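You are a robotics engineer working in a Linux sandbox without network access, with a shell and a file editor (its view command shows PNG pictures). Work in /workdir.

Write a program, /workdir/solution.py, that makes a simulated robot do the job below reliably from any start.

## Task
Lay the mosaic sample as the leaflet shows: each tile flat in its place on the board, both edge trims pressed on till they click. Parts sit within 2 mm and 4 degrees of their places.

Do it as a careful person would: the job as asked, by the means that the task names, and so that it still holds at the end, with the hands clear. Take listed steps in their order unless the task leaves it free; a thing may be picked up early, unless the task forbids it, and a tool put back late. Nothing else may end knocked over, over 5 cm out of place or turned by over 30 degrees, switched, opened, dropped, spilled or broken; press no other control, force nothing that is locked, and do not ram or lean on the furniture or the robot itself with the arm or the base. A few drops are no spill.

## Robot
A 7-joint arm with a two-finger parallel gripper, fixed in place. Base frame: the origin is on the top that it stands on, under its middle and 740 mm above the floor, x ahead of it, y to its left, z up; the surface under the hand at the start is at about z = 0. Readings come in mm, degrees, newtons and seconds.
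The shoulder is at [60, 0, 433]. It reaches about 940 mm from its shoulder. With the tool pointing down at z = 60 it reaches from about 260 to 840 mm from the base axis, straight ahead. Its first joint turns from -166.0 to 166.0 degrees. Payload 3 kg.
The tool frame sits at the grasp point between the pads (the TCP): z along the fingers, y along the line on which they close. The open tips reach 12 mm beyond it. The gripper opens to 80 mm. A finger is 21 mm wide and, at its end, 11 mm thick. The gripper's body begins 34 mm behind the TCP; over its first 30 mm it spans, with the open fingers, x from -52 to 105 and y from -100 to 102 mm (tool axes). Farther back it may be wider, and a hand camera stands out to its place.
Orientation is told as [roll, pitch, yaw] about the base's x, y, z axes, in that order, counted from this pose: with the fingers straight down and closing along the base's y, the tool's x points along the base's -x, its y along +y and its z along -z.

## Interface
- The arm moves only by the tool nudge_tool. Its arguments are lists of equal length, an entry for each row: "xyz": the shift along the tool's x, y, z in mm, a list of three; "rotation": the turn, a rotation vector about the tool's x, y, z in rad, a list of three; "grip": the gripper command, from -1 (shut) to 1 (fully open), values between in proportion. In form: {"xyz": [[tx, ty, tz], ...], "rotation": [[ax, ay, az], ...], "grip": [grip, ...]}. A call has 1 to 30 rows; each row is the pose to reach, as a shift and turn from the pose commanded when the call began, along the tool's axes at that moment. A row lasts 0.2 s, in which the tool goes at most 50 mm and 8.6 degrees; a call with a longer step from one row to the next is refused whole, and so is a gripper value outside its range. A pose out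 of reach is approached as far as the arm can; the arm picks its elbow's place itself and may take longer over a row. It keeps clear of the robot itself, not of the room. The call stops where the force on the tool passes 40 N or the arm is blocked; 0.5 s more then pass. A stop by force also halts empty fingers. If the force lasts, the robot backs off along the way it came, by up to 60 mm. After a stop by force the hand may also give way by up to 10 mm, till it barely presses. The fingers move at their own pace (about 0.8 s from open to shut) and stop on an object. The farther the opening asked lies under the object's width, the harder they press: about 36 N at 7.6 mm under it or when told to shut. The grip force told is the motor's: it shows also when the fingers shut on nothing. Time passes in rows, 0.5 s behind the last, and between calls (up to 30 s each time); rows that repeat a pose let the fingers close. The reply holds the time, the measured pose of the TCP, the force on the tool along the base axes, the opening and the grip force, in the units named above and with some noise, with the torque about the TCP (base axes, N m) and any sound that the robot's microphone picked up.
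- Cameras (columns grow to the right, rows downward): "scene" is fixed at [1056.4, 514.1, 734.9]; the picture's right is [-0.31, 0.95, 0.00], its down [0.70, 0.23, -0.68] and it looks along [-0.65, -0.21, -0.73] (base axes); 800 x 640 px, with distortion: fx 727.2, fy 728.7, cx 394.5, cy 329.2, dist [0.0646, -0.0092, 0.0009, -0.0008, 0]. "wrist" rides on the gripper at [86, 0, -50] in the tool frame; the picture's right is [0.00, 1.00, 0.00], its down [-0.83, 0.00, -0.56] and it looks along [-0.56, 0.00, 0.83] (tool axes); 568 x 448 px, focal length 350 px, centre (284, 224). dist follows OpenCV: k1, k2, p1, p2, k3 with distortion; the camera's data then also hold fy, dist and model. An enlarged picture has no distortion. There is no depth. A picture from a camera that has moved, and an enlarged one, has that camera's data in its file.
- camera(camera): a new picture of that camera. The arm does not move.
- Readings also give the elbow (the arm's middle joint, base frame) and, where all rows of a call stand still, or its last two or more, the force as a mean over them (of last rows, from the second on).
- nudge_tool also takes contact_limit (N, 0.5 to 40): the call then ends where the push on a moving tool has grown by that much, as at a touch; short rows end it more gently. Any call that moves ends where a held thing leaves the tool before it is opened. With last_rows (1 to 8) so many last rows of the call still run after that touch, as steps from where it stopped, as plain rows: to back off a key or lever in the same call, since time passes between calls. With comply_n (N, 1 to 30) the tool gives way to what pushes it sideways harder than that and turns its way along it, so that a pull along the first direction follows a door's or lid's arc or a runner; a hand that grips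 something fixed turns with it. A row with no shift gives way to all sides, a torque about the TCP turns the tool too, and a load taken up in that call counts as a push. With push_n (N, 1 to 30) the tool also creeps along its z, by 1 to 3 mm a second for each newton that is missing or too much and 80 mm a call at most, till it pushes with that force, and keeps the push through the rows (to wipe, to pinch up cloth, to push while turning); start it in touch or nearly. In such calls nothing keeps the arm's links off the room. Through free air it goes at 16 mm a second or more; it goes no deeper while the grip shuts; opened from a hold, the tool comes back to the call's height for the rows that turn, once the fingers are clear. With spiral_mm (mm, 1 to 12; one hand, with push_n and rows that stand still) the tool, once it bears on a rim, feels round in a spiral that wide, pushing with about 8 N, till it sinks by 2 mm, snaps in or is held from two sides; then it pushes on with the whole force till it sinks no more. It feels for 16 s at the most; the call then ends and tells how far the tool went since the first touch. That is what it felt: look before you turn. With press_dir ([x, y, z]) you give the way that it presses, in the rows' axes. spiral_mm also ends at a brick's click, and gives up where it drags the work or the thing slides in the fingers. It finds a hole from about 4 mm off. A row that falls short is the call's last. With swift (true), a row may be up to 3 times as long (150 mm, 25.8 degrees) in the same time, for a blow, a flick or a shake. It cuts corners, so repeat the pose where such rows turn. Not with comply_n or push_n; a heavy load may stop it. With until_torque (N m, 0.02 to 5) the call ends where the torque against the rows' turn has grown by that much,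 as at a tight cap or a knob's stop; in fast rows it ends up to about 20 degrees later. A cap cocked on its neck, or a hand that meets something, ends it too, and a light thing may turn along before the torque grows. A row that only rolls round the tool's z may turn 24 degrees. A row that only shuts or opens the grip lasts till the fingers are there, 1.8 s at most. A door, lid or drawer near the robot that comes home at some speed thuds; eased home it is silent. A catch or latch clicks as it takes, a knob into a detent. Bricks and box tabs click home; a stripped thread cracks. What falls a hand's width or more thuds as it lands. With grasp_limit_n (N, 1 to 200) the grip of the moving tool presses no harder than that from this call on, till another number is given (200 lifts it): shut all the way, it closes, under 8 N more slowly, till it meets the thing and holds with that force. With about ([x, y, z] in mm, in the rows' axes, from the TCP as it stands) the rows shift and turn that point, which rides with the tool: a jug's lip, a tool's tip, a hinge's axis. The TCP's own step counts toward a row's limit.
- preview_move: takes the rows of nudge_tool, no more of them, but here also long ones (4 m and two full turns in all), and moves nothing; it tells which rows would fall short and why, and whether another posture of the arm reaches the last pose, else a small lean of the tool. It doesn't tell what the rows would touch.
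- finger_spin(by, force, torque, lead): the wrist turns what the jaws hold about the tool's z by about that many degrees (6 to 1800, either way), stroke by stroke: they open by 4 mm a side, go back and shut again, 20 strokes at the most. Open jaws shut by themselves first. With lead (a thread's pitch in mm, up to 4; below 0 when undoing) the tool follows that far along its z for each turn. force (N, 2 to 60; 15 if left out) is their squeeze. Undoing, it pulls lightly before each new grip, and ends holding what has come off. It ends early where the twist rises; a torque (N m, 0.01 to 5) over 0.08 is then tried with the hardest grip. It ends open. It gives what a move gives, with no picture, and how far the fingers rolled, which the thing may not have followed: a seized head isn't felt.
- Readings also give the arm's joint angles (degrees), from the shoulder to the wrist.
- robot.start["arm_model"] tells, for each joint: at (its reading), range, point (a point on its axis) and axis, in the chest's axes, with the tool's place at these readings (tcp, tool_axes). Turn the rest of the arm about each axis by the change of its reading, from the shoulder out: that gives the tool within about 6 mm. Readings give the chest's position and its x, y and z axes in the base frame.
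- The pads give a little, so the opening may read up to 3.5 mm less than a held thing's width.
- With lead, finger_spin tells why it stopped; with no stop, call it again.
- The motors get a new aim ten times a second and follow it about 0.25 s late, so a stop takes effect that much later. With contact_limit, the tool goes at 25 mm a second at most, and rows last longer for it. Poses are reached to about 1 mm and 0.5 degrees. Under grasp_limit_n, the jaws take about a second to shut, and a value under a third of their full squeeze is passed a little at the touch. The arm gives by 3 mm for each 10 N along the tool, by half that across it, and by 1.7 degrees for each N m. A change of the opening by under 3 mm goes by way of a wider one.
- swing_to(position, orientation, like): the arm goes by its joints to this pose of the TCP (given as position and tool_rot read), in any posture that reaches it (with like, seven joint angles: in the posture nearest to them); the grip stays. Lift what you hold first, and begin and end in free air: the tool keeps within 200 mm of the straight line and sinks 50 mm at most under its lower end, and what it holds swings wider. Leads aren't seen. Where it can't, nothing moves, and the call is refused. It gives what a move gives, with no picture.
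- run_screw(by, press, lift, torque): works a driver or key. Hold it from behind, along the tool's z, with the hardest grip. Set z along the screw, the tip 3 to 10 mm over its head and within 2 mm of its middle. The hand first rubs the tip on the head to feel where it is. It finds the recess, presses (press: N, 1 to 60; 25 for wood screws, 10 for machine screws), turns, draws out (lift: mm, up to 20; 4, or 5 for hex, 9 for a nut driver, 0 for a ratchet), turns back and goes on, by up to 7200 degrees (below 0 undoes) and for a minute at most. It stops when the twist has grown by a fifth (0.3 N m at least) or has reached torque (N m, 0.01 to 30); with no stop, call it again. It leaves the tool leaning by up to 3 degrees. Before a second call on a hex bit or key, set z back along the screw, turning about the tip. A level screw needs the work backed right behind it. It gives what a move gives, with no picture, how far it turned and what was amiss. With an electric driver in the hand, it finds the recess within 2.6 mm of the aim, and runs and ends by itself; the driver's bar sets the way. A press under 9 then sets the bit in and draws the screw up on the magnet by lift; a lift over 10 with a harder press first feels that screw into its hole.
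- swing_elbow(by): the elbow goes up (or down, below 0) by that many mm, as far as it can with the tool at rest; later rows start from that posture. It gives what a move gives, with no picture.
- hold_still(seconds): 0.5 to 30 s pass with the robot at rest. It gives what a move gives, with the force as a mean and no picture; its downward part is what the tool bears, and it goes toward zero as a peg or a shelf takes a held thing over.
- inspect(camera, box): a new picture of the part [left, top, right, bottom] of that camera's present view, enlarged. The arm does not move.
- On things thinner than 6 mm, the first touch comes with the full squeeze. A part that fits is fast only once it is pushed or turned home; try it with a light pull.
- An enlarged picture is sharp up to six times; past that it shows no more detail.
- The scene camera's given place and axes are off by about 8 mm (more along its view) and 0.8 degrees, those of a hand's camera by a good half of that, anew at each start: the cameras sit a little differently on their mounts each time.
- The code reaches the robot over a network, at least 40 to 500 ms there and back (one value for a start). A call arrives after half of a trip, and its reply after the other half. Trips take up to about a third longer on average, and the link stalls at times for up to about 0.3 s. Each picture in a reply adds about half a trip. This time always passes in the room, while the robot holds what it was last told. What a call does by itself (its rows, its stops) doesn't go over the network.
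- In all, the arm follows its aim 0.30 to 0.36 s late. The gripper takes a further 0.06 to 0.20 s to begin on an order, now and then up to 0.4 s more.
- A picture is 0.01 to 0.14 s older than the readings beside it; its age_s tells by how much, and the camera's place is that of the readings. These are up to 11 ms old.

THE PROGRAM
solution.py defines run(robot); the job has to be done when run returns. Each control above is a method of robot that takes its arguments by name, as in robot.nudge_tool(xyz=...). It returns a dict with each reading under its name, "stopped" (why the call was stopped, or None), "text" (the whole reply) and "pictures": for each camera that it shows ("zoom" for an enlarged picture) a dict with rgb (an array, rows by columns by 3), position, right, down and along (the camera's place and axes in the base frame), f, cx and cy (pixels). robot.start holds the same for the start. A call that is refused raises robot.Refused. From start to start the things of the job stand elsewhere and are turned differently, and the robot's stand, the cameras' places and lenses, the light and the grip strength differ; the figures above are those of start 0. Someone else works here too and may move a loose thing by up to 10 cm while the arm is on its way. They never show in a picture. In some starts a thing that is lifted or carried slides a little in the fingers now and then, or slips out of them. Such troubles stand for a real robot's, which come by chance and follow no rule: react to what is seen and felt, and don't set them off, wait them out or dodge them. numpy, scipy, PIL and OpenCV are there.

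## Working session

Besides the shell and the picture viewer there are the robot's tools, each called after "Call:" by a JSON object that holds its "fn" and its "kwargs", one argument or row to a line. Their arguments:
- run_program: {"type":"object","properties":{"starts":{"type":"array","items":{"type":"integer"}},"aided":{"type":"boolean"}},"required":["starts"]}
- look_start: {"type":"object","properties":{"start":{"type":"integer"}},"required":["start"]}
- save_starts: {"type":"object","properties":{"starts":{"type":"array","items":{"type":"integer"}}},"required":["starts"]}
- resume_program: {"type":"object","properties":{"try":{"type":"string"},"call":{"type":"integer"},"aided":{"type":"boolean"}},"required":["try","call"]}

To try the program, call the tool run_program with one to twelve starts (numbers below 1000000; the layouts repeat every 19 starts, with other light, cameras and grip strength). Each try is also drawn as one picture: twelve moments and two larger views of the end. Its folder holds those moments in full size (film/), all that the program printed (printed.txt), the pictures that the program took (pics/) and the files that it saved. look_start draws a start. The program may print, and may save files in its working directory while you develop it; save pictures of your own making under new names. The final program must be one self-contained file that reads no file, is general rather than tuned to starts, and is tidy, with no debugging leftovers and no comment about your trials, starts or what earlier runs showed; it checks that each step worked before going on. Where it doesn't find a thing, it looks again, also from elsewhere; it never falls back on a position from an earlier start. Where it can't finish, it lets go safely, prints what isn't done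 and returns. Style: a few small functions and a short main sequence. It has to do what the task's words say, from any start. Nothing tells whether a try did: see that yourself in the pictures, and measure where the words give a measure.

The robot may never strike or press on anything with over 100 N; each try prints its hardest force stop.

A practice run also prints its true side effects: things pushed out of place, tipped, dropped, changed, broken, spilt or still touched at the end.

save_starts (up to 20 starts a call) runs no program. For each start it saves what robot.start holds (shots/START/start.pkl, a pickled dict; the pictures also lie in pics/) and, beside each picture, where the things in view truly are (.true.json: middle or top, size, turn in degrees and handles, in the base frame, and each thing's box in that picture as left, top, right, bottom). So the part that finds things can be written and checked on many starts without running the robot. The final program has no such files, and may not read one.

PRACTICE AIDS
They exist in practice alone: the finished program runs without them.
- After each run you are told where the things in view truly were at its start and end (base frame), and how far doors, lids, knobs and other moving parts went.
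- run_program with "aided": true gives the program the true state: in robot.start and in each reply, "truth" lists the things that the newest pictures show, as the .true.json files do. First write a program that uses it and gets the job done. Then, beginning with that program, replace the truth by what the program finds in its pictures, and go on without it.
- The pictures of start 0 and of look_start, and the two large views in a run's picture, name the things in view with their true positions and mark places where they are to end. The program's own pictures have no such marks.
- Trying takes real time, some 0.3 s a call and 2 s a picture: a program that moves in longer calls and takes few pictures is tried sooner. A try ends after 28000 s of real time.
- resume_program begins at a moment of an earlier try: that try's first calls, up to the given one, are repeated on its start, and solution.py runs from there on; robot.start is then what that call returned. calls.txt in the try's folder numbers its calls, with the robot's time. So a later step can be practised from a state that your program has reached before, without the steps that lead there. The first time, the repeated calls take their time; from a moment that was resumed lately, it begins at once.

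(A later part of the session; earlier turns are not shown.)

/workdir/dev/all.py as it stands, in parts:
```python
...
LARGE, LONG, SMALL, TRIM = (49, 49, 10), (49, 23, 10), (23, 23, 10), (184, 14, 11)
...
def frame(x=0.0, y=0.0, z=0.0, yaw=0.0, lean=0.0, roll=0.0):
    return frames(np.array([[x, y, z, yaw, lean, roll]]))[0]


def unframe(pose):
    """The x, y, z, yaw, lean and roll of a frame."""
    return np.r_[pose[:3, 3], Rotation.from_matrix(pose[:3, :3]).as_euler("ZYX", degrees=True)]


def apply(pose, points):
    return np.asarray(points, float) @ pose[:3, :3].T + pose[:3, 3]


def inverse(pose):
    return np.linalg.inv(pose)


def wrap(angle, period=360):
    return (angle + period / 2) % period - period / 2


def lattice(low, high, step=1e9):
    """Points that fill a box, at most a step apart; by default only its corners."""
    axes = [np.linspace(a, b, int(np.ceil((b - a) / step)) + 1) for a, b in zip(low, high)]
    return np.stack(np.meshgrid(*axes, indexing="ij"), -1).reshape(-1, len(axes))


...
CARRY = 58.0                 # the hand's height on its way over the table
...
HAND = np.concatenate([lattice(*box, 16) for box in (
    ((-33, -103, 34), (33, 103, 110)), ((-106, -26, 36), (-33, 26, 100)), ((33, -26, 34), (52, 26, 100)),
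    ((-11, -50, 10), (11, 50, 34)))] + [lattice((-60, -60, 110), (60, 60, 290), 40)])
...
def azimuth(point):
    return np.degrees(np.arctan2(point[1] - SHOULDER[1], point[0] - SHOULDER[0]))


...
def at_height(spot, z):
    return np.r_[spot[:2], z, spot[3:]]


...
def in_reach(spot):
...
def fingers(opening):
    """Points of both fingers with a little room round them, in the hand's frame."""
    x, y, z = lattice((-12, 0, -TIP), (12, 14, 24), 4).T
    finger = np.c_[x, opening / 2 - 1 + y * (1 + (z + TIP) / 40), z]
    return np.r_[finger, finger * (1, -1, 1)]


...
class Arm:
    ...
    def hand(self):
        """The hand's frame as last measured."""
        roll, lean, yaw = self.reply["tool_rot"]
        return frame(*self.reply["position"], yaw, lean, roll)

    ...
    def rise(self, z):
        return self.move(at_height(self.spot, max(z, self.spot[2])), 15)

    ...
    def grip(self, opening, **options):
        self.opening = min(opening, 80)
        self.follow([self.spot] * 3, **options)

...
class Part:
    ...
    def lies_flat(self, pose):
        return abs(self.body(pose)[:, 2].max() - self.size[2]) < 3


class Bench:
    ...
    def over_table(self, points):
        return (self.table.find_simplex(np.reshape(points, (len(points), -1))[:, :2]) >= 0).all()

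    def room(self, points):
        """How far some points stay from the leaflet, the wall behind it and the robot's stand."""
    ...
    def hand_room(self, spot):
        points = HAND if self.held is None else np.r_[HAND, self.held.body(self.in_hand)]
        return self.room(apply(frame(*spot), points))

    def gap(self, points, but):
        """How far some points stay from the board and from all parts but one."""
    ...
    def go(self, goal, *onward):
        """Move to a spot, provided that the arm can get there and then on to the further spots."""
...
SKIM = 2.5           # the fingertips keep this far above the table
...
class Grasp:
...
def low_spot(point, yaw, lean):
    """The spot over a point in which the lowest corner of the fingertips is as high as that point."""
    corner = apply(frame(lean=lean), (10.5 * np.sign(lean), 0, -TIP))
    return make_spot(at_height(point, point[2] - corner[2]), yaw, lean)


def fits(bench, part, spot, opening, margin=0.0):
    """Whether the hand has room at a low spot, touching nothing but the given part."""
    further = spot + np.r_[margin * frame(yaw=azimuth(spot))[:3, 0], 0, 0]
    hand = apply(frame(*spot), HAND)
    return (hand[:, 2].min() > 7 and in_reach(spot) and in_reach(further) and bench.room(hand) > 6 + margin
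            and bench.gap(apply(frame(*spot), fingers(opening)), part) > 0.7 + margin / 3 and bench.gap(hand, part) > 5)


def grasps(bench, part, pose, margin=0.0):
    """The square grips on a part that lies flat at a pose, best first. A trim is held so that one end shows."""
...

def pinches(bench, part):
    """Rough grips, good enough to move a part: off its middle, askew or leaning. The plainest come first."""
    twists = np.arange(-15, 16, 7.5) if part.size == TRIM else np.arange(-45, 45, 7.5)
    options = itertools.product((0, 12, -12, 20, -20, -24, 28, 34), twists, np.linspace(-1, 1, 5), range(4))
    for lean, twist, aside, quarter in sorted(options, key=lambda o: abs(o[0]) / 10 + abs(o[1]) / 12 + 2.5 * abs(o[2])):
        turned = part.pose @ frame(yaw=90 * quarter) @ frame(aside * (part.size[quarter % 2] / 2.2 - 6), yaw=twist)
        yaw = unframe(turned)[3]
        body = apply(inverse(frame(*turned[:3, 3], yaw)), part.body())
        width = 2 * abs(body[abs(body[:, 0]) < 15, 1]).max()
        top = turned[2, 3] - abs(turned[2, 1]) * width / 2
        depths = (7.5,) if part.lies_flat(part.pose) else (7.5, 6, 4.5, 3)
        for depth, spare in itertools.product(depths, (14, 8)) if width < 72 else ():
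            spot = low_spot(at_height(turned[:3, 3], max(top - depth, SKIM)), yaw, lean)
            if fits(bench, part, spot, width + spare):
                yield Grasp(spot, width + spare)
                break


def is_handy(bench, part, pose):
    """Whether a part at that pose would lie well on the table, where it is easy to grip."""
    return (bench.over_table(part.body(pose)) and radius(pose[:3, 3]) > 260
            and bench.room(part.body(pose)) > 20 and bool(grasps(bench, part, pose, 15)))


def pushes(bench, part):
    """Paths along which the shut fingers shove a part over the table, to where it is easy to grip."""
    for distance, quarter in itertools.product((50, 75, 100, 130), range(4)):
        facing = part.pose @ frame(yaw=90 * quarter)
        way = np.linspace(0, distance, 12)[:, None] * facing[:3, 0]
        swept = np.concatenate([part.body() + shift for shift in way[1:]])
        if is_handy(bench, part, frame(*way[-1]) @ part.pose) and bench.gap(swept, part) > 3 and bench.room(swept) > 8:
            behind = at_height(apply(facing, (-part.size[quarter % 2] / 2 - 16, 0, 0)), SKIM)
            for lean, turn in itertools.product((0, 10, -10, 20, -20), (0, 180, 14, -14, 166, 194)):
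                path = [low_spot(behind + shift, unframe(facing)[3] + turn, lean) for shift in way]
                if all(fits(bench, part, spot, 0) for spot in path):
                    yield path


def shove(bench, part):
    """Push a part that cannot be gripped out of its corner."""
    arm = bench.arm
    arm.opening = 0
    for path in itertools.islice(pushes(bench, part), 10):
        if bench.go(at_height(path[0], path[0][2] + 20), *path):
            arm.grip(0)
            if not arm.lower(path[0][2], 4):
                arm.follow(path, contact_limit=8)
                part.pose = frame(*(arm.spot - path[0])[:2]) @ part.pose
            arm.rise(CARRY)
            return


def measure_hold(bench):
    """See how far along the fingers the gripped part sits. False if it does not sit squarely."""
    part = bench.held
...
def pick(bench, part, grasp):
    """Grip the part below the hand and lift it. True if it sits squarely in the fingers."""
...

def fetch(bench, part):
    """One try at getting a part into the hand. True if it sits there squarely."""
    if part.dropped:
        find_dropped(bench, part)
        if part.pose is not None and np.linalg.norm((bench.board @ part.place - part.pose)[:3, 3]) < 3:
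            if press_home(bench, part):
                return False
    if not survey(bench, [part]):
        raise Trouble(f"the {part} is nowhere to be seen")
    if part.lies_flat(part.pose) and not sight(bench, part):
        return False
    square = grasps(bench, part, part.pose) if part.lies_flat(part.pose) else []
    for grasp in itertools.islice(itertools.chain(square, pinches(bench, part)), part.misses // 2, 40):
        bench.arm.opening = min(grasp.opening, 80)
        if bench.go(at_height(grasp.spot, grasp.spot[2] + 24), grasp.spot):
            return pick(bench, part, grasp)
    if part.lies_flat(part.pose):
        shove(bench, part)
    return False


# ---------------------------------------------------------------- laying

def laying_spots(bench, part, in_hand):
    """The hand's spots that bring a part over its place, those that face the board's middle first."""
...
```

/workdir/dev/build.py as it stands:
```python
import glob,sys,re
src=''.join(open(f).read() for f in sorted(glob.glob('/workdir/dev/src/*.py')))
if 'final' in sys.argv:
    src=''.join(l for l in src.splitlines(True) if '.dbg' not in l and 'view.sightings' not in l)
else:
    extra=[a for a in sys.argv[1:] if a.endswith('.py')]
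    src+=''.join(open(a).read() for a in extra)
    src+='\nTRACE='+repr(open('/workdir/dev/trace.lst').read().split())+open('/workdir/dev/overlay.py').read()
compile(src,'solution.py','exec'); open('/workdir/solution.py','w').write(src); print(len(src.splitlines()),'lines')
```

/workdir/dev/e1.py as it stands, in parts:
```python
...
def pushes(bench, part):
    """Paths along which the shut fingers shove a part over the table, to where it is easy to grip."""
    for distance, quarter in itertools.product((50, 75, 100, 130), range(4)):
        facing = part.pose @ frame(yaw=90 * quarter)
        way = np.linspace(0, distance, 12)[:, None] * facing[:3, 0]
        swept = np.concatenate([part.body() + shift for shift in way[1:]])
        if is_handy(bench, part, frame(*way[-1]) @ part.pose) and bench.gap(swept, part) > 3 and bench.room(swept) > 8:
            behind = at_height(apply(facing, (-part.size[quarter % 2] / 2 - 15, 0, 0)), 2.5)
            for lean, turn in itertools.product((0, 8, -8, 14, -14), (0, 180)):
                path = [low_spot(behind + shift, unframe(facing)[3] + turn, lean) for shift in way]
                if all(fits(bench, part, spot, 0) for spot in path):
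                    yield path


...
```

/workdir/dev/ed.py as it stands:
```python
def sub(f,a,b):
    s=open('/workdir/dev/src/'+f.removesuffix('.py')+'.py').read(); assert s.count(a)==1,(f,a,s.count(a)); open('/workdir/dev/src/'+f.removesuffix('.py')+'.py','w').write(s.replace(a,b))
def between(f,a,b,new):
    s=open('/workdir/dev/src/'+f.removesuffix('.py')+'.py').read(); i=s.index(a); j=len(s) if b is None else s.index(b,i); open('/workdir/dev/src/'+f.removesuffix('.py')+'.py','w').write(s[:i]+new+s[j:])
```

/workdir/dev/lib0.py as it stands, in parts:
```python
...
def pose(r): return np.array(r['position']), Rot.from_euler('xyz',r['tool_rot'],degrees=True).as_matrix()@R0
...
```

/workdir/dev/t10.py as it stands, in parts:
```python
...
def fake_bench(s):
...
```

```bash
cd /workdir/dev; cat > e3.py <<'E'
from ed import *
between('70_arm','HAND = ','\n\nclass Trouble','''HAND = np.r_[lattice((-33, -103, 34), (33, 103, 110), 16), lattice((-106, -26, 36), (-33, 26, 100), 16),
             lattice((33, -26, 34), (52, 26, 100), 16), lattice((-60, -60, 110), (60, 60, 290), 40)]
''')
between('90_job','    hand = apply(frame(*spot), HAND)\n','\n\ndef grasps','''    hand, tips = (apply(frame(*spot), points) for points in (HAND, fingers(opening)))
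    return (hand[:, 2].min() > 7 and in_reach(spot) and in_reach(further) and bench.room(np.r_[hand, tips]) > 6 + margin
            and bench.gap(tips, part) > 0.7 + margin / 3 and bench.gap(hand, part) > 5)
''')
E
python3 e3.py; python3 - <<'E'
from t10 import *
b=fake_bench(13)
for p in b.parts[:11]: p.laid=True; p.pose=b.board@p.place
p=b.parts[11]; print(unframe(b.leaflet),unframe(p.pose),unframe(b.board))
for q in (1,3):
  f=p.pose@frame(yaw=90*q)
  print(q,[is_handy(b,p,frame(*d*f[:3,0])@p.pose) for d in (50,75,100,130)])
  for lean in (-10,-20):
    for turn in (180,166,194,150,210):
        s=low_spot(at_height(apply(f,(-23,0,0)),SKIM),unframe(f)[3]+turn,lean); print('  ',lean,turn,'rel %.0f'%(s[3]-azimuth(s)),in_reach(s),'%.1f'%b.hand_room(s))
b=fake_bench(8); p=b.parts[0]; print(unframe(b.leaflet),unframe(p.pose),[(str(q),q.pose[:2,3].round()) for q in b.parts if np.linalg.norm(q.pose[:2,3]-p.pose[:2,3])<150])
for lean in (-20,-24):
  for yaw in range(140,250,10):
    for x in (176,182,188):
        s=low_spot(np.array([x,157,SKIM]),yaw,lean); h=apply(frame(*s),HAND)
        print(lean,yaw,x,in_reach(s),'%.1f %.1f %.1f'%(b.hand_room(s),h[:,2].min(),b.gap(h,p)),end=' | ')
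    print()
E
```

```text
[396.7   52.77   0.   176.     0.     0.  ] [381. 104.  11. 175.   0.   0.] [379.   312.79   0.    -1.     0.     0.  ]
1 [np.False_, np.False_, np.False_, np.False_]
   -10 180 rel 64 True -22.0
   -10 166 rel 50 True -24.3
   -10 194 rel 78 True -24.3
   -10 150 rel 34 True -19.5
   -10 210 rel 94 True -20.5
   -20 180 rel 64 True -31.7
   -20 166 rel 50 True -33.9
   -20 194 rel 78 True -34.0
   -20 150 rel 34 True -29.0
   -20 210 rel 94 True -30.1
3 [False, True, True, False]
   -10 180 rel -109 False 7.0
   -10 166 rel -123 False -0.4
   -10 194 rel -95 True 2.5
   -10 150 rel 221 False -21.1
   -10 210 rel -79 True -18.8
   -20 180 rel -109 False 18.1
   -20 166 rel -123 False 8.2
   -20 194 rel -95 True 11.2
   -20 150 rel 221 False -13.2
   -20 210 rel -79 True -10.8
[282.65 419.59   0.    51.58   0.     0.  ] [ 176.  157.   10. -124.    0.    0.] [('white long tile', array([176., 157.])), ('black long tile', array([234., 217.]))]
-20 140 176 True -15.1 14.9 8.8 | -20 140 182 True -12.7 14.9 7.5 | -20 140 188 True -9.7 14.9 4.9 | 
-20 150 176 True -9.7 14.9 11.1 | -20 150 182 True -9.7 14.9 11.4 | -20 150 188 True -5.8 14.9 11.7 | 
-20 160 176 True -5.8 14.9 24.3 | -20 160 182 True -5.8 14.9 19.0 | -20 160 188 True -0.7 14.9 13.0 | 
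-20 170 176 True -4.5 14.9 26.3 | -20 170 182 True 0.3 14.9 21.7 | -20 170 188 True 6.3 14.9 16.5 | 
-20 180 176 True -1.7 14.9 23.0 | -20 180 182 True 4.3 14.9 21.1 | -20 180 188 True 8.0 14.9 15.2 | 
-20 190 176 True -4.5 14.9 15.1 | -20 190 182 True 0.3 14.9 16.2 | -20 190 188 True 6.3 14.9 14.8 | 
-20 200 176 True -4.5 14.9 13.3 | -20 200 182 True -2.6 14.9 15.1 | -20 200 188 True 3.4 14.9 16.6 | 
-20 210 176 True -4.5 14.9 11.8 | -20 210 182 True -4.3 14.9 14.9 | -20 210 188 True 1.7 14.9 15.3 | 
-20 220 176 True -5.8 14.9 9.9 | -20 220 182 True -5.5 14.9 11.0 | -20 220 188 True -4.1 14.9 13.0 | 
-20 230 176 True -9.3 14.9 9.9 | -20 230 182 True -5.8 14.9 9.9 | -20 230 188 True -5.8 14.9 10.5 | 
-20 240 176 True -9.7 14.9 9.9 | -20 240 182 True -9.7 14.9 9.9 | -20 240 188 True -9.7 14.9 10.3 | 
-24 140 176 True -12.8 7.5 7.6 | -24 140 182 True -9.6 7.5 5.9 | -24 140 188 True -9.6 7.5 -0.0 | 
-24 150 176 True -9.6 7.5 10.1 | -24 150 182 True -7.5 7.5 10.4 | -24 150 188 True -5.0 7.5 10.8 | 
-24 160 176 True -5.0 7.5 20.3 | -24 160 182 True -1.9 7.5 14.8 | -24 160 188 True -1.1 7.5 9.7 | 
-24 170 176 True -1.4 7.5 22.5 | -24 170 182 True 4.6 7.5 17.2 | -24 170 188 True 5.3 7.5 12.5 | 
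-24 180 176 True 2.7 7.5 19.4 | -24 180 182 True 5.1 7.5 16.4 | -24 180 188 True 9.3 7.5 11.0 | 
-24 190 176 True -1.4 7.5 9.7 | -24 190 182 True 4.6 7.5 11.4 | -24 190 188 True 5.3 7.5 12.6 | 
-24 200 176 True -4.5 7.5 9.4 | -24 200 182 True 1.5 7.5 9.7 | -24 200 188 True 5.1 7.5 12.1 | 
-24 210 176 True -6.5 7.5 7.1 | -24 210 182 True -0.5 7.5 9.4 | -24 210 188 True 3.7 7.5 10.1 | 
-24 220 176 True -7.0 7.5 3.4 | -24 220 182 True -1.7 7.5 5.8 | -24 220 188 True -1.1 7.5 9.4 | 
-24 230 176 True -7.0 7.5 3.4 | -24 230 182 True -5.0 7.5 3.5 | -24 230 188 True -5.0 7.5 6.3 | 
-24 240 176 True -9.6 7.5 3.4 | -24 240 182 True -9.6 7.5 3.4 | -24 240 188 True -9.6 7.5 4.3 | 
```

```bash
cd /workdir/dev; cat > e4.py <<'E'
from ed import *
between('90_job','def pinches(','def is_handy(','''def cross_sections(part):
    """Lines across a part that join two opposite sides, as (awkwardness, middle, yaw, width)."""
    face = lattice((-part.size[0] / 2, -part.size[1] / 2, 0), (part.size[0] / 2, part.size[1] / 2, 0), 1.5)
    for turn, aside in itertools.product(np.arange(0, 360, 7.5), np.linspace(-1, 1, 7)):
        x, y, _ = apply(frame(yaw=-turn), face).T
        x = x - aside * (x.max() - 8)
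        gripped, near = abs(x) < 8, y[abs(x) < 14]
        span = abs(face[gripped][y[gripped].argmax()] - face[gripped][y[gripped].argmin()])
        if (span > np.subtract(part.size, 2)).any() and np.ptp(near) < (30 if part.size == TRIM else 72):
            section = part.pose @ frame(yaw=turn) @ frame(-x.mean(), (near.max() + near.min()) / 2)
            top = section[2, 3] - abs(section[2, 1]) * np.ptp(near) / 2
            yield abs(wrap(turn, 90)) / 12 + 3 * abs(aside), at_height(section[:3, 3], top), unframe(section)[3], np.ptp(near)


def pinches(bench, part):
    """Rough grips, good enough to move a part: off its middle, askew or leaning. The plainest come first."""
    options = itertools.product((0, 12, -12, 20, -20, -24, 28, 34), cross_sections(part))
    depths = (7.5,) if part.lies_flat(part.pose) else (7.5, 6, 4.5, 3)
    for lean, (_, top, yaw, width) in sorted(options, key=lambda option: abs(option[0]) / 10 + option[1][0]):
        for depth, spare in itertools.product(depths, (14, 8)):
            spot = low_spot(at_height(top, max(top[2] - depth, SKIM)), yaw, lean)
            if fits(bench, part, spot, width + spare):
                yield Grasp(spot, width + spare)
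                break


''')
sub('90_job','''to where it is easy to grip."""
    for distance, quarter in itertools.product((50, 75, 100, 130), range(4)):''','''to where it can be gripped."""
    for distance, quarter in itertools.product((30, 45, 60, 80, 110), range(4)):''')
sub('90_job','''        if is_handy(bench, part, frame(*way[-1]) @ part.pose) and bench.gap(swept, part) > 3 and bench.room(swept) > 8:''',
'''        if (grasps(bench, part, frame(*way[-1]) @ part.pose, 5) and bench.over_table(swept)
                and bench.gap(swept, part) > 3 and bench.room(swept) > 8):''')
E
python3 e4.py; python3 t11.py | grep -v wall
```

```text
   9 teal small tile [570. 632.] r812 pinch n8 off [0. 0.] twist 0 lean -24 rel 25 open 37 -> [ -60. -100.] r697 1.6s
   10 gold edge trim [407. 533.] r636 push n4 lean -20 d 60 7.4s
   6 blue small tile [342.  -5.] r282 pinch n8 off [-0.  0.] twist 15 lean 0 rel 73 open 42 -> [140. -20.] r423 2.3s
   1 blue large tile [ 846. -112.] r794 pinch n8 off [0. 0.] twist -7 lean -12 rel 29 open 67 -> [-100.  120.] r686 1.8s
   5 grey long tile [ 808. -258.] r791 pinch n8 off [0. 0.] twist 0 lean 12 rel 199 open 63 -> [-100.  180.] r653 1.3s
   3 black small tile [691. 468.] r786 pinch n8 off [0. 0.] twist 0 lean 12 rel 168 open 37 -> [-60. -60.] r702 1.0s
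   9 teal small tile [675. 519.] r805 pinch n8 off [-0.  0.] twist 0 lean 20 rel 158 open 37 -> [-80. -60.] r705 2.3s
   11 gold edge trim [346. 447.] r531 pinch n8 off [84.  0.] twist 0 lean 0 rel -14 open 28 -> [  0. -40.] r497 2.3s
   1 blue large tile [ 786. -360.] r810 pinch n8 off [0. 0.] twist -0 lean 20 rel 199 open 63 -> [-80.  40.] r721 2.6s
   6 blue small tile [ 175. -170.] r205 pinch n8 off [ 0. -0.] twist 0 lean -12 rel 181 open 37 -> [  60. -100.] r322 1.7s
   10 gold edge trim [630. -97.] r578 pinch n8 off [56.  0.] twist 0 lean 0 rel 35 open 28 -> [  80. -100.] r679 1.8s
   2 teal long tile [ 124. -163.] r175 pinch n8 off [-6. -0.] twist 7 lean -20 rel 152 open 41 -> [  40. -120.] r302 6.7s
   6 blue small tile [  53. -231.] r231 pinch n8 off [-0. -0.] twist 0 lean 12 rel 30 open 37 -> [100. -60.] r305 1.3s
   7 black long tile [ -23. -197.] r214 pinch n8 off [-0.  0.] twist -7 lean 0 rel 194 open 66 -> [140. -80.] r283 2.4s
   5 grey long tile [229.  26.] r171 pinch n8 off [0. 0.] twist -7 lean 0 rel 199 open 66 -> [100.  20.] r273 1.9s
   10 gold edge trim [171. 173.] r206 pinch n8 off [85.  0.] twist 8 lean 12 rel 30 open 31 -> [100.  -0.] r273 6.6s
   0 white long tile [185. 176.] r216 pinch n8 off [-6.  0.] twist -8 lean -20 rel 139 open 41 -> [  0. 100.] r303 7.4s
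   8 blue long tile [638. 529.] r784 pinch n8 off [0. 0.] twist -0 lean 12 rel 192 open 37 -> [-60. -60.] r699 1.1s
   0 white long tile [176. 157.] r195 pinch n6 off [-8.  7.] twist 37 lean -20 rel 132 open 63 -> [200. 280.] r539 20.5s
   7 black long tile [234. 217.] r278 pinch n8 off [0. 0.] twist 0 lean -12 rel 156 open 63 -> [60.  0.] r319 1.4s
   3 black small tile [695. 524.] r823 pinch n8 off [0. 0.] twist 0 lean 28 rel 169 open 37 -> [-120.  -60.] r693 2.7s
   9 teal small tile [701. 430.] r772 pinch n8 off [-0. -0.] twist 0 lean 12 rel 109 open 37 -> [-60. -40.] r700 0.7s
   3 black small tile [264. 569.] r604 pinch n8 off [ 0. -0.] twist -7 lean 0 rel 97 open 40 -> [  0. -40.] r567 1.2s
   5 grey long tile [582. 621.] r811 pinch n8 off [ 0. -0.] twist 0 lean 20 rel 195 open 37 -> [-160.  -20.] r702 2.2s
   8 blue long tile [626. 553.] r791 pinch n8 off [0. 0.] twist -0 lean 12 rel 163 open 37 -> [-200.   60.] r714 1.5s
   9 teal small tile [495. 651.] r783 pinch n8 off [0. 0.] twist -0 lean 12 rel 200 open 37 -> [-80. -60.] r689 0.8s
   11 gold edge trim [376. 663.] r734 pinch n8 off [-28.   0.] twist -0 lean 0 rel 185 open 28 -> [  0. -40.] r699 0.6s
   0 white long tile [212. -70.] r167 pinch n8 off [-0.  0.] twist 22 lean 0 rel 179 open 68 -> [140. -80.] r328 3.2s
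   3 black small tile [ 804. -297.] r801 pinch n8 off [ 0. -0.] twist -0 lean -24 rel 17 open 31 -> [-120.  -40.] r709 4.5s
   5 grey long tile [ 838. -151.] r793 pinch n8 off [-0.  0.] twist 0 lean 12 rel 193 open 37 -> [-100.  -20.] r699 0.9s
   11 gold edge trim [505. -32.] r446 pinch n8 off [84.  0.] twist 0 lean 0 rel 196 open 28 -> [ 80. -40.] r530 3.8s
   3 black small tile [484. -73.] r430 pinch n8 off [-4.  0.] twist 0 lean 28 rel -72 open 31 -> [ 20. -40.] r458 17.6s
   8 blue long tile [ 838. -300.] r834 pinch n8 off [6. 0.] twist 15 lean 34 rel 161 open 45 -> [-120.   40.] r708 5.5s
   0 white long tile [749. 359.] r777 pinch n8 off [0. 0.] twist -0 lean 12 rel 143 open 63 -> [-80. -20.] r697 0.6s
   5 grey long tile [ 53. 276.] r276 pinch n8 off [-0. -0.] twist -7 lean 0 rel 187 open 41 -> [20. 40.] r316 0.9s
   11 gold edge trim [381. 104.] r337 push n1 lean -20 d 45 8.6s
   9 teal small tile [ 416. -697.] r783 pinch n8 off [-0.  0.] twist -0 lean 12 rel 178 open 37 -> [-20.  80.] r703 0.8s
   10 gold edge trim [ 101. -221.] r225 pinch n8 off [28. -0.] twist -0 lean 0 rel 32 open 28 -> [ 40. -60.] r292 0.5s
   5 grey long tile [233. 154.] r232 pinch n8 off [ 0. -0.] twist -7 lean 0 rel 171 open 41 -> [40. 80.] r316 1.4s
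   11 gold edge trim [456.  51.] r399 NONE 8.2s
   0 white long tile [222. -13.] r163 pinch n8 off [0. 0.] twist 15 lean 0 rel 164 open 67 -> [320.   0.] r482 3.3s
   2 teal long tile [179. 125.] r173 pinch n8 off [-6.  0.] twist -8 lean -20 rel 132 open 41 -> [360. -60.] r483 10.7s
   7 black long tile [247. 225.] r293 pinch n8 off [ 0. -0.] twist 0 lean 12 rel 162 open 37 -> [40.  0.] r320 0.9s
   9 teal small tile [ 847. -128.] r797 pinch n8 off [0. 0.] twist 0 lean 20 rel 139 open 37 -> [-100.    0.] r699 1.1s
   6 blue small tile [157. -47.] r108 NONE 8.1s
   7 black long tile [204.  23.] r146 pinch n8 off [0. 0.] twist -15 lean -12 rel 185 open 67 -> [160.  80.] r321 2.9s
   8 blue long tile [850.  62.] r792 pinch n8 off [0. 0.] twist -0 lean 12 rel 163 open 37 -> [-100.  -40.] r690 1.0s
```

```bash
cd /workdir/dev; cat > e5.py <<'E'
from ed import *
sub('90_job','''                path = [low_spot(behind + shift, unframe(facing)[3] + turn, lean) for shift in way]
''','''                path = [low_spot(behind + shift, unframe(facing)[3] + turn, leaning)
                        for shift, leaning in zip(way, np.linspace(lean, 0, len(way)))]
''')
sub('90_job','''            arm.rise(CARRY)
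            return


def measure_hold''','''            arm.rise(CARRY)
            return True
    return False


def measure_hold''')
sub('90_job','"""Push a part that cannot be gripped out of its corner."""','"""Push a part that cannot be gripped out of its corner. False if there is no way to."""')
between('90_job','    square = grasps(bench, part, part.pose) if','\n\n# ---------------------------------------------------------------- laying','''    flat = part.lies_flat(part.pose)
    grasp = approach(bench, grasps(bench, part, part.pose)[part.misses // 2:]) if flat else None
    if grasp is None and flat and part.size == TRIM and shove(bench, part):
        return False
    grasp = grasp or approach(bench, itertools.islice(pinches(bench, part), part.misses // 2, 40))
    if grasp is None and flat:
        shove(bench, part)
    return grasp is not None and pick(bench, part, grasp)
''')
sub('90_job','def fetch(','''def approach(bench, options):
    """Bring the hand over the first of some grips that the arm can reach, and return that."""
    for grasp in options:
        bench.arm.opening = min(grasp.opening, 80)
        if bench.go(at_height(grasp.spot, grasp.spot[2] + 24), grasp.spot):
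            return grasp
    return None


def fetch(''')
E
python3 e5.py; python3 - <<'E'
from t10 import *
for s,i in ((0,10),(3,11),(4,10),(6,10),(10,11),(11,11),(13,11),(14,10),(15,11)):
    b=fake_bench(s)
    for p in b.parts[:i]: p.laid=True; p.pose=b.board@p.place
    p=b.parts[i]; P=list(itertools.islice(pushes(b,p),4)); print(s,'push n%d lean %.0f d %.0f'%(len(P),P[0][0][4],np.linalg.norm(P[0][-1][:2]-P[0][0][:2])) if P else 'NONE', unframe(inverse(p.pose)@frame(*P[0][0])).round() if P else '')
E
python3 build.py
```

```text
0 push n4 lean -20 d 60 [  0.  23.   6.  90. -20.   0.]
3 push n4 lean 0 d 30 [ 0. 23.  4. 90.  0.  0.]
4 push n4 lean 0 d 30 [  0. -23.   4. -90.   0.   0.]
6 NONE 
10 push n4 lean 0 d 30 [ 0. 23.  4. 76.  0.  0.]
11 push n4 lean 0 d 30 [  0. -23.   4. -90.   0.   0.]
13 push n2 lean -20 d 45 [  0.  23.   6. 104. -20.   0.]
14 push n2 lean -10 d 45 [  0.  23.   5. 104. -10.  -0.]
15 NONE 
1467 lines
```

```bash
cd /workdir/dev; python3 - <<'E'
from t10 import *
b=fake_bench(15)
for p in b.parts[:11]: p.laid=True; p.pose=b.board@p.place
p=b.parts[11]; print(unframe(b.leaflet),unframe(p.pose),unframe(b.board))
for q in (1,3):
  f=p.pose@frame(yaw=90*q)
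  print(q,[len(grasps(b,p,frame(*d*f[:3,0])@p.pose,5)) for d in (30,45,60,80,110)])
  for lean in (-20,-24):
    for turn in (180,166,194):
        s=low_spot(at_height(apply(f,(-23,0,0)),SKIM),unframe(f)[3]+turn,lean); print('  ',lean,turn,'rel %.0f'%(s[3]-azimuth(s)),in_reach(s),'%.1f'%b.hand_room(s),b.room(apply(frame(*s),fingers(0))))
E
```

```text
[ 385.65    6.94    0.   -178.      0.      0.  ] [456.  51.  11. 176.   0.   0.] [ 437.02  293.37    0.   -177.      0.      0.  ]
1 [0, 0, 0, 0, 0]
   -20 180 rel 75 True -40.8 46.341515947651835
   -20 166 rel 61 True -40.8 43.962720518096496
   -20 194 rel 89 True -41.1 45.970791374313606
   -24 180 rel 75 True -43.9 47.25340238355962
   -24 166 rel 61 True -43.9 44.30772072303384
   -24 194 rel 89 True -44.2 46.87858250572297
3 [0, 0, 4, 4, 4]
   -20 180 rel -98 True 8.9 2.5941154218524813
   -20 166 rel -112 False -6.2 0.6127039705797017
   -20 194 rel -84 True 8.3 2.2542211405565835
   -24 180 rel -98 True 13.4 2.8713051657836655
   -24 166 rel -112 False -2.9 0.9123000503943635
   -24 194 rel -84 True 12.7 2.5331492381120695
```

```bash
cd /workdir/dev; cat > e6.py <<'E'
from ed import *
sub('90_job','''    return (hand[:, 2].min() > 7 and in_reach(spot) and in_reach(further) and bench.room(np.r_[hand, tips]) > 6 + margin
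            and bench.gap(tips, part) > 0.7 + margin / 3 and bench.gap(hand, part) > 5)''','''    return (hand[:, 2].min() > 7 and in_reach(spot) and in_reach(further) and bench.room(hand) > 6 + margin
            and min(bench.room(tips), bench.gap(tips, part)) > 0.7 + margin / 3 and bench.gap(hand, part) > 5)''')
sub('90_job','/ 2 - 16, 0, 0)','/ 2 - 15, 0, 0)')
E
python3 e6.py; python3 build.py
```

```text
1467 lines
```

Call:
{"fn": "run_program", "kwargs": {
  "starts": [1,2,12,13,15,8],
  "aided": true
}}

```text
start 1: the program ran to its end; ended at 841 s after 658 calls; force stops 0; side effects: none; picture: runs/018_start1/film.png
truly, at the start (base frame, mm): sample board middle [403.0, -250.0, 11.0], turned -3.0 degrees; large mosaic tile middle [675.0, -310.0, 5.0], turned 93.0 degrees; long mosaic tile middle [199.0, -307.0, 5.0], turned -165.0 degrees; small mosaic tile middle [307.0, -356.0, 5.0], turned -42.0 degrees; long mosaic tile middle [237.0, -228.0, 5.0], turned -42.0 degrees; long mosaic tile middle [574.0, -259.0, 5.0], turned 38.0 degrees; large mosaic tile middle [149.0, -196.0, 5.0], turned -69.0 degrees; long mosaic tile middle [275.0, -45.0, 5.0], turned -44.0 degrees; small mosaic tile middle [342.0, -5.0, 5.0], turned 147.0 degrees; small mosaic tile middle [764.0, -241.0, 5.0], turned 140.0 degrees; long mosaic tile middle [755.0, -145.0, 5.0], turned -19.0 degrees; edge trim middle [451.0, -78.0, 6.0], turned 5.0 degrees; edge trim middle [624.0, -87.0, 6.0], turned 105.0 degrees; leaflet middle [463.0, 166.0, 133.0], turned 8.0 degrees
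truly, at the end (base frame, mm): sample board middle [403.0, -250.0, 11.0], turned -3.0 degrees; large mosaic tile middle [351.0, -235.0, 21.0], turned 177.0 degrees; long mosaic tile middle [349.0, -274.0, 21.0], turned 177.0 degrees; small mosaic tile middle [391.0, -223.0, 21.0], turned -2.0 degrees; long mosaic tile middle [389.0, -262.0, 21.0], turned -92.0 degrees; long mosaic tile middle [430.0, -226.0, 21.0], turned -3.0 degrees; large mosaic tile middle [428.0, -264.0, 21.0], turned 177.0 degrees; long mosaic tile middle [468.0, -240.0, 21.0], turned 87.0 degrees; small mosaic tile middle [466.0, -279.0, 21.0], turned 87.0 degrees; small mosaic tile middle [495.0, -228.0, 21.0], turned 87.0 degrees; long mosaic tile middle [493.0, -267.0, 21.0], turned -93.0 degrees; edge trim middle [413.0, -299.0, 22.0], turned -3.0 degrees; edge trim middle [417.0, -203.0, 22.0], turned -3.0 degrees; leaflet middle [463.0, 166.0, 133.0], turned 8.0 degrees
not laid: []
calls 658 pics 73 real 559 cpu 38

start 2: the program ran to its end; ended at 966 s after 608 calls; force stops 0; side effects: none; picture: runs/018_start2/film.png
truly, at the start (base frame, mm): sample board middle [563.0, -194.0, 11.0], turned 3.0 degrees; large mosaic tile middle [846.0, -112.0, 5.0], turned 118.0 degrees; long mosaic tile middle [532.0, 31.0, 5.0], turned -21.0 degrees; small mosaic tile middle [704.0, -290.0, 5.0], turned -2.0 degrees; long mosaic tile middle [413.0, -247.0, 5.0], turned 85.0 degrees; long mosaic tile middle [808.0, -258.0, 5.0], turned 90.0 degrees; large mosaic tile middle [351.0, -115.0, 5.0], turned 15.0 degrees; long mosaic tile middle [289.0, -150.0, 5.0], turned 84.0 degrees; small mosaic tile middle [339.0, -264.0, 5.0], turned -44.0 degrees; small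 mosaic tile middle [640.0, -79.0, 5.0], turned -18.0 degrees; long mosaic tile middle [665.0, -7.0, 5.0], turned -58.0 degrees; edge trim middle [746.0, -150.0, 6.0], turned 76.0 degrees; edge trim middle [421.0, -36.0, 6.0], turned -15.0 degrees; leaflet middle [495.0, 196.0, 133.0], turned 6.0 degrees
truly, at the end (base frame, mm): sample board middle [563.0, -194.0, 11.0], turned 3.0 degrees; large mosaic tile middle [509.0, -185.0, 21.0], turned 93.0 degrees; long mosaic tile middle [512.0, -223.0, 21.0], turned -177.0 degrees; small mosaic tile middle [548.0, -169.0, 21.0], turned 93.0 degrees; long mosaic tile middle [550.0, -208.0, 21.0], turned 93.0 degrees; long mosaic tile middle [587.0, -167.0, 21.0], turned 3.0 degrees; large mosaic tile middle [589.0, -206.0, 21.0], turned 3.0 degrees; long mosaic tile middle [627.0, -178.0, 21.0], turned 93.0 degrees; small mosaic tile middle [629.0, -216.0, 21.0], turned -87.0 degrees; small mosaic tile middle [651.0, -163.0, 21.0], turned -87.0 degrees; long mosaic tile middle [654.0, -202.0, 21.0], turned -87.0 degrees; edge trim middle [578.0, -242.0, 22.0], turned 3.0 degrees; edge trim middle [572.0, -146.0, 22.0], turned 3.0 degrees; leaflet middle [495.0, 196.0, 133.0], turned 6.0 degrees
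not laid: []
calls 608 pics 84 real 598 cpu 57

start 12: the program ran to its end; ended at 786 s after 550 calls; force stops 0; side effects: none; picture: runs/018_start12/film.png
truly, at the start (base frame, mm): sample board middle [453.0, -279.0, 11.0], turned -10.0 degrees; large mosaic tile middle [636.0, -260.0, 5.0], turned 30.0 degrees; long mosaic tile middle [270.0, -285.0, 5.0], turned -174.0 degrees; small mosaic tile middle [484.0, -73.0, 5.0], turned 98.0 degrees; long mosaic tile middle [90.0, -328.0, 5.0], turned 175.0 degrees; long mosaic tile middle [684.0, -355.0, 5.0], turned -14.0 degrees; large mosaic tile middle [428.0, -90.0, 5.0], turned -95.0 degrees; long mosaic tile middle [250.0, -189.0, 5.0], turned 128.0 degrees; small mosaic tile middle [252.0, -386.0, 5.0], turned 136.0 degrees; small mosaic tile middle [562.0, -393.0, 5.0], turned 108.0 degrees; long mosaic tile middle [838.0, -300.0, 5.0], turned 125.0 degrees; edge trim middle [440.0, -168.0, 6.0], turned 3.0 degrees; edge trim middle [660.0, -113.0, 6.0], turned 5.0 degrees
truly, at the end (base frame, mm): sample board middle [453.0, -279.0, 11.0], turned -10.0 degrees; large mosaic tile middle [403.0, -257.0, 21.0], turned 80.0 degrees; long mosaic tile middle [396.0, -295.0, 21.0], turned 169.0 degrees; small mosaic tile middle [444.0, -251.0, 21.0], turned 81.0 degrees; long mosaic tile middle [437.0, -289.0, 21.0], turned 80.0 degrees; long mosaic tile middle [482.0, -257.0, 21.0], turned -10.0 degrees; large mosaic tile middle [476.0, -296.0, 21.0], turned 170.0 degrees; long mosaic tile middle [519.0, -277.0, 21.0], turned 80.0 degrees; small mosaic tile middle [511.0, -316.0, 21.0], turned 170.0 degrees; small mosaic tile middle [547.0, -269.0, 21.0], turned -10.0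 degrees; long mosaic tile middle [539.0, -308.0, 21.0], turned 80.0 degrees; edge trim middle [473.0, -234.0, 22.0], turned -10.0 degrees; edge trim middle [456.0, -328.0, 22.0], turned -10.0 degrees; leaflet middle [504.0, 77.0, 133.0], turned 5.0 degrees
not laid: []
calls 550 pics 75 real 531 cpu 52

start 13: the program ran to its end; ended at 1022 s after 634 calls; force stops 0; side effects: none; picture: runs/018_start13/film.png
truly, at the start (base frame, mm): sample board middle [367.0, 313.0, 11.0], turned -1.0 degrees; large mosaic tile middle [159.0, 302.0, 5.0], turned 134.0 degrees; long mosaic tile middle [749.0, 359.0, 5.0], turned 81.0 degrees; small mosaic tile middle [75.0, 356.0, 5.0], turned 12.0 degrees; long mosaic tile middle [552.0, 320.0, 5.0], turned 13.0 degrees; long mosaic tile middle [53.0, 276.0, 5.0], turned -74.0 degrees; large mosaic tile middle [730.0, 232.0, 5.0], turned 167.0 degrees; long mosaic tile middle [553.0, 246.0, 5.0], turned 156.0 degrees; small mosaic tile middle [575.0, 103.0, 5.0], turned -93.0 degrees; small mosaic tile middle [209.0, 376.0, 5.0], turned -81.0 degrees; long mosaic tile middle [259.0, 204.0, 5.0], turned 42.0 degrees; edge trim middle [430.0, 179.0, 6.0], turned -9.0 degrees; edge trim middle [381.0, 104.0, 6.0], turned 175.0 degrees; leaflet middle [390.0, -43.0, 133.0], turned 176.0 degrees
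truly, at the end (base frame, mm): sample board middle [367.0, 313.0, 11.0], turned -1.0 degrees; large mosaic tile middle [314.0, 327.0, 21.0], turned 89.0 degrees; long mosaic tile middle [313.0, 289.0, 21.0], turned 178.0 degrees; small mosaic tile middle [354.0, 340.0, 21.0], turned -1.0 degrees; long mosaic tile middle [352.0, 301.0, 21.0], turned -92.0 degrees; long mosaic tile middle [392.0, 339.0, 21.0], turned -2.0 degrees; large mosaic tile middle [392.0, 299.0, 21.0], turned 89.0 degrees; long mosaic tile middle [432.0, 325.0, 21.0], turned -91.0 degrees; small mosaic tile middle [430.0, 286.0, 21.0], turned -2.0 degrees; small mosaic tile middle [458.0, 337.0, 21.0], turned -91.0 degrees; long mosaic tile middle [456.0, 298.0, 21.0], turned -91.0 degrees; edge trim middle [378.0, 265.0, 22.0], turned -1.0 degrees; edge trim middle [380.0, 361.0, 22.0], turned 179.0 degrees; leaflet middle [390.0, -43.0, 133.0], turned 176.0 degrees
not laid: []
calls 634 pics 74 real 631 cpu 37

start 15: the program ran to its end; ended at 985 s after 725 calls; force stops 0; side effects: none; picture: runs/018_start15/film.png
truly, at the start (base frame, mm): sample board middle [449.0, 294.0, 11.0], turned -177.0 degrees; large mosaic tile middle [205.0, 276.0, 5.0], turned 51.0 degrees; long mosaic tile middle [663.0, 382.0, 5.0], turned -129.0 degrees; small mosaic tile middle [279.0, 86.0, 5.0], turned 22.0 degrees; long mosaic tile middle [607.0, 248.0, 5.0], turned 103.0 degrees; long mosaic tile middle [233.0, 154.0, 5.0], turned -140.0 degrees; large mosaic tile middle [711.0, 197.0, 5.0], turned -163.0 degrees; long mosaic tile middle [375.0, 127.0, 5.0], turned -132.0 degrees; small mosaic tile middle [606.0, 326.0, 5.0], turned 168.0 degrees; small mosaic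 tile middle [56.0, 382.0, 5.0], turned -13.0 degrees; long mosaic tile middle [559.0, 175.0, 5.0], turned -125.0 degrees; edge trim middle [222.0, 397.0, 6.0], turned -178.0 degrees; edge trim middle [456.0, 51.0, 6.0], turned 176.0 degrees; leaflet middle [389.0, -89.0, 133.0], turned -178.0 degrees
truly, at the end (base frame, mm): sample board middle [400.0, 230.0, 11.0], turned -177.0 degrees; large mosaic tile middle [453.0, 220.0, 21.0], turned -177.0 degrees; long mosaic tile middle [451.0, 259.0, 21.0], turned -176.0 degrees; small mosaic tile middle [415.0, 204.0, 21.0], turned 93.0 degrees; long mosaic tile middle [413.0, 244.0, 21.0], turned -87.0 degrees; long mosaic tile middle [377.0, 203.0, 21.0], turned -177.0 degrees; large mosaic tile middle [374.0, 241.0, 21.0], turned -86.0 degrees; long mosaic tile middle [337.0, 213.0, 21.0], turned -86.0 degrees; small mosaic tile middle [334.0, 251.0, 21.0], turned -177.0 degrees; small mosaic tile middle [312.0, 198.0, 21.0], turned -87.0 degrees; long mosaic tile middle [309.0, 237.0, 21.0], turned -86.0 degrees; edge trim middle [385.0, 277.0, 22.0], turned -177.0 degrees; edge trim middle [391.0, 181.0, 22.0], turned -177.0 degrees; leaflet middle [389.0, -89.0, 133.0], turned -178.0 degrees
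not laid: []
calls 725 pics 105 real 676 cpu 79

start 8: the program ran to its end; ended at 204 s after 440 calls; force stops 0; side effects: ms tile1 is still touched; picture: runs/018_start8/film.png
truly, at the start (base frame, mm): sample board middle [440.0, 179.0, 11.0], turned 45.0 degrees; large mosaic tile middle [593.0, 319.0, 5.0], turned 132.0 degrees; long mosaic tile middle [176.0, 157.0, 5.0], turned -124.0 degrees; small mosaic tile middle [699.0, 330.0, 5.0], turned 77.0 degrees; long mosaic tile middle [359.0, -4.0, 5.0], turned 131.0 degrees; long mosaic tile middle [487.0, 390.0, 5.0], turned 111.0 degrees; large mosaic tile middle [280.0, 43.0, 5.0], turned 177.0 degrees; long mosaic tile middle [234.0, 217.0, 5.0], turned 117.0 degrees; small mosaic tile middle [285.0, -64.0, 5.0], turned 2.0 degrees; small mosaic tile middle [657.0, 455.0, 5.0], turned 87.0 degrees; long mosaic tile middle [550.0, 566.0, 5.0], turned 39.0 degrees; edge trim middle [392.0, 302.0, 6.0], turned 51.0 degrees; edge trim middle [324.0, 319.0, 6.0], turned 35.0 degrees
truly, at the end (base frame, mm): sample board middle [440.0, 179.0, 11.0], turned 45.0 degrees; large mosaic tile middle [593.0, 319.0, 5.0], turned 132.0 degrees; long mosaic tile middle [172.0, 151.0, 124.0], turned -165.0 degrees; small mosaic tile middle [699.0, 330.0, 5.0], turned 77.0 degrees; long mosaic tile middle [359.0, -4.0, 5.0], turned 131.0 degrees; long mosaic tile middle [487.0, 390.0, 5.0], turned 111.0 degrees; large mosaic tile middle [280.0, 43.0, 5.0], turned 177.0 degrees; long mosaic tile middle [234.0, 217.0, 5.0], turned 117.0 degrees; small mosaic tile middle [285.0, -64.0, 5.0], turned 2.0 degrees; small mosaic tile middle [657.0, 455.0, 5.0], turned 87.0 degrees; long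 mosaic tile middle [550.0, 566.0, 5.0], turned 39.0 degrees; edge trim middle [392.0, 302.0, 6.0], turned 51.0 degrees; edge trim middle [324.0, 319.0, 6.0], turned 35.0 degrees; leaflet middle [205.0, 482.0, 133.0], turned 52.0 degrees
TROUBLE there is no room to put the white long tile down
Stopped: there is no room to put the white long tile down
not laid: ['white long tile', 'blue large tile', 'teal long tile', 'black small tile', 'white large tile', 'grey long tile', 'blue small tile', 'black long tile', 'blue long tile', 'teal small tile', 'gold edge trim', 'gold edge trim']
calls 440 pics 14 real 336 cpu 102
```

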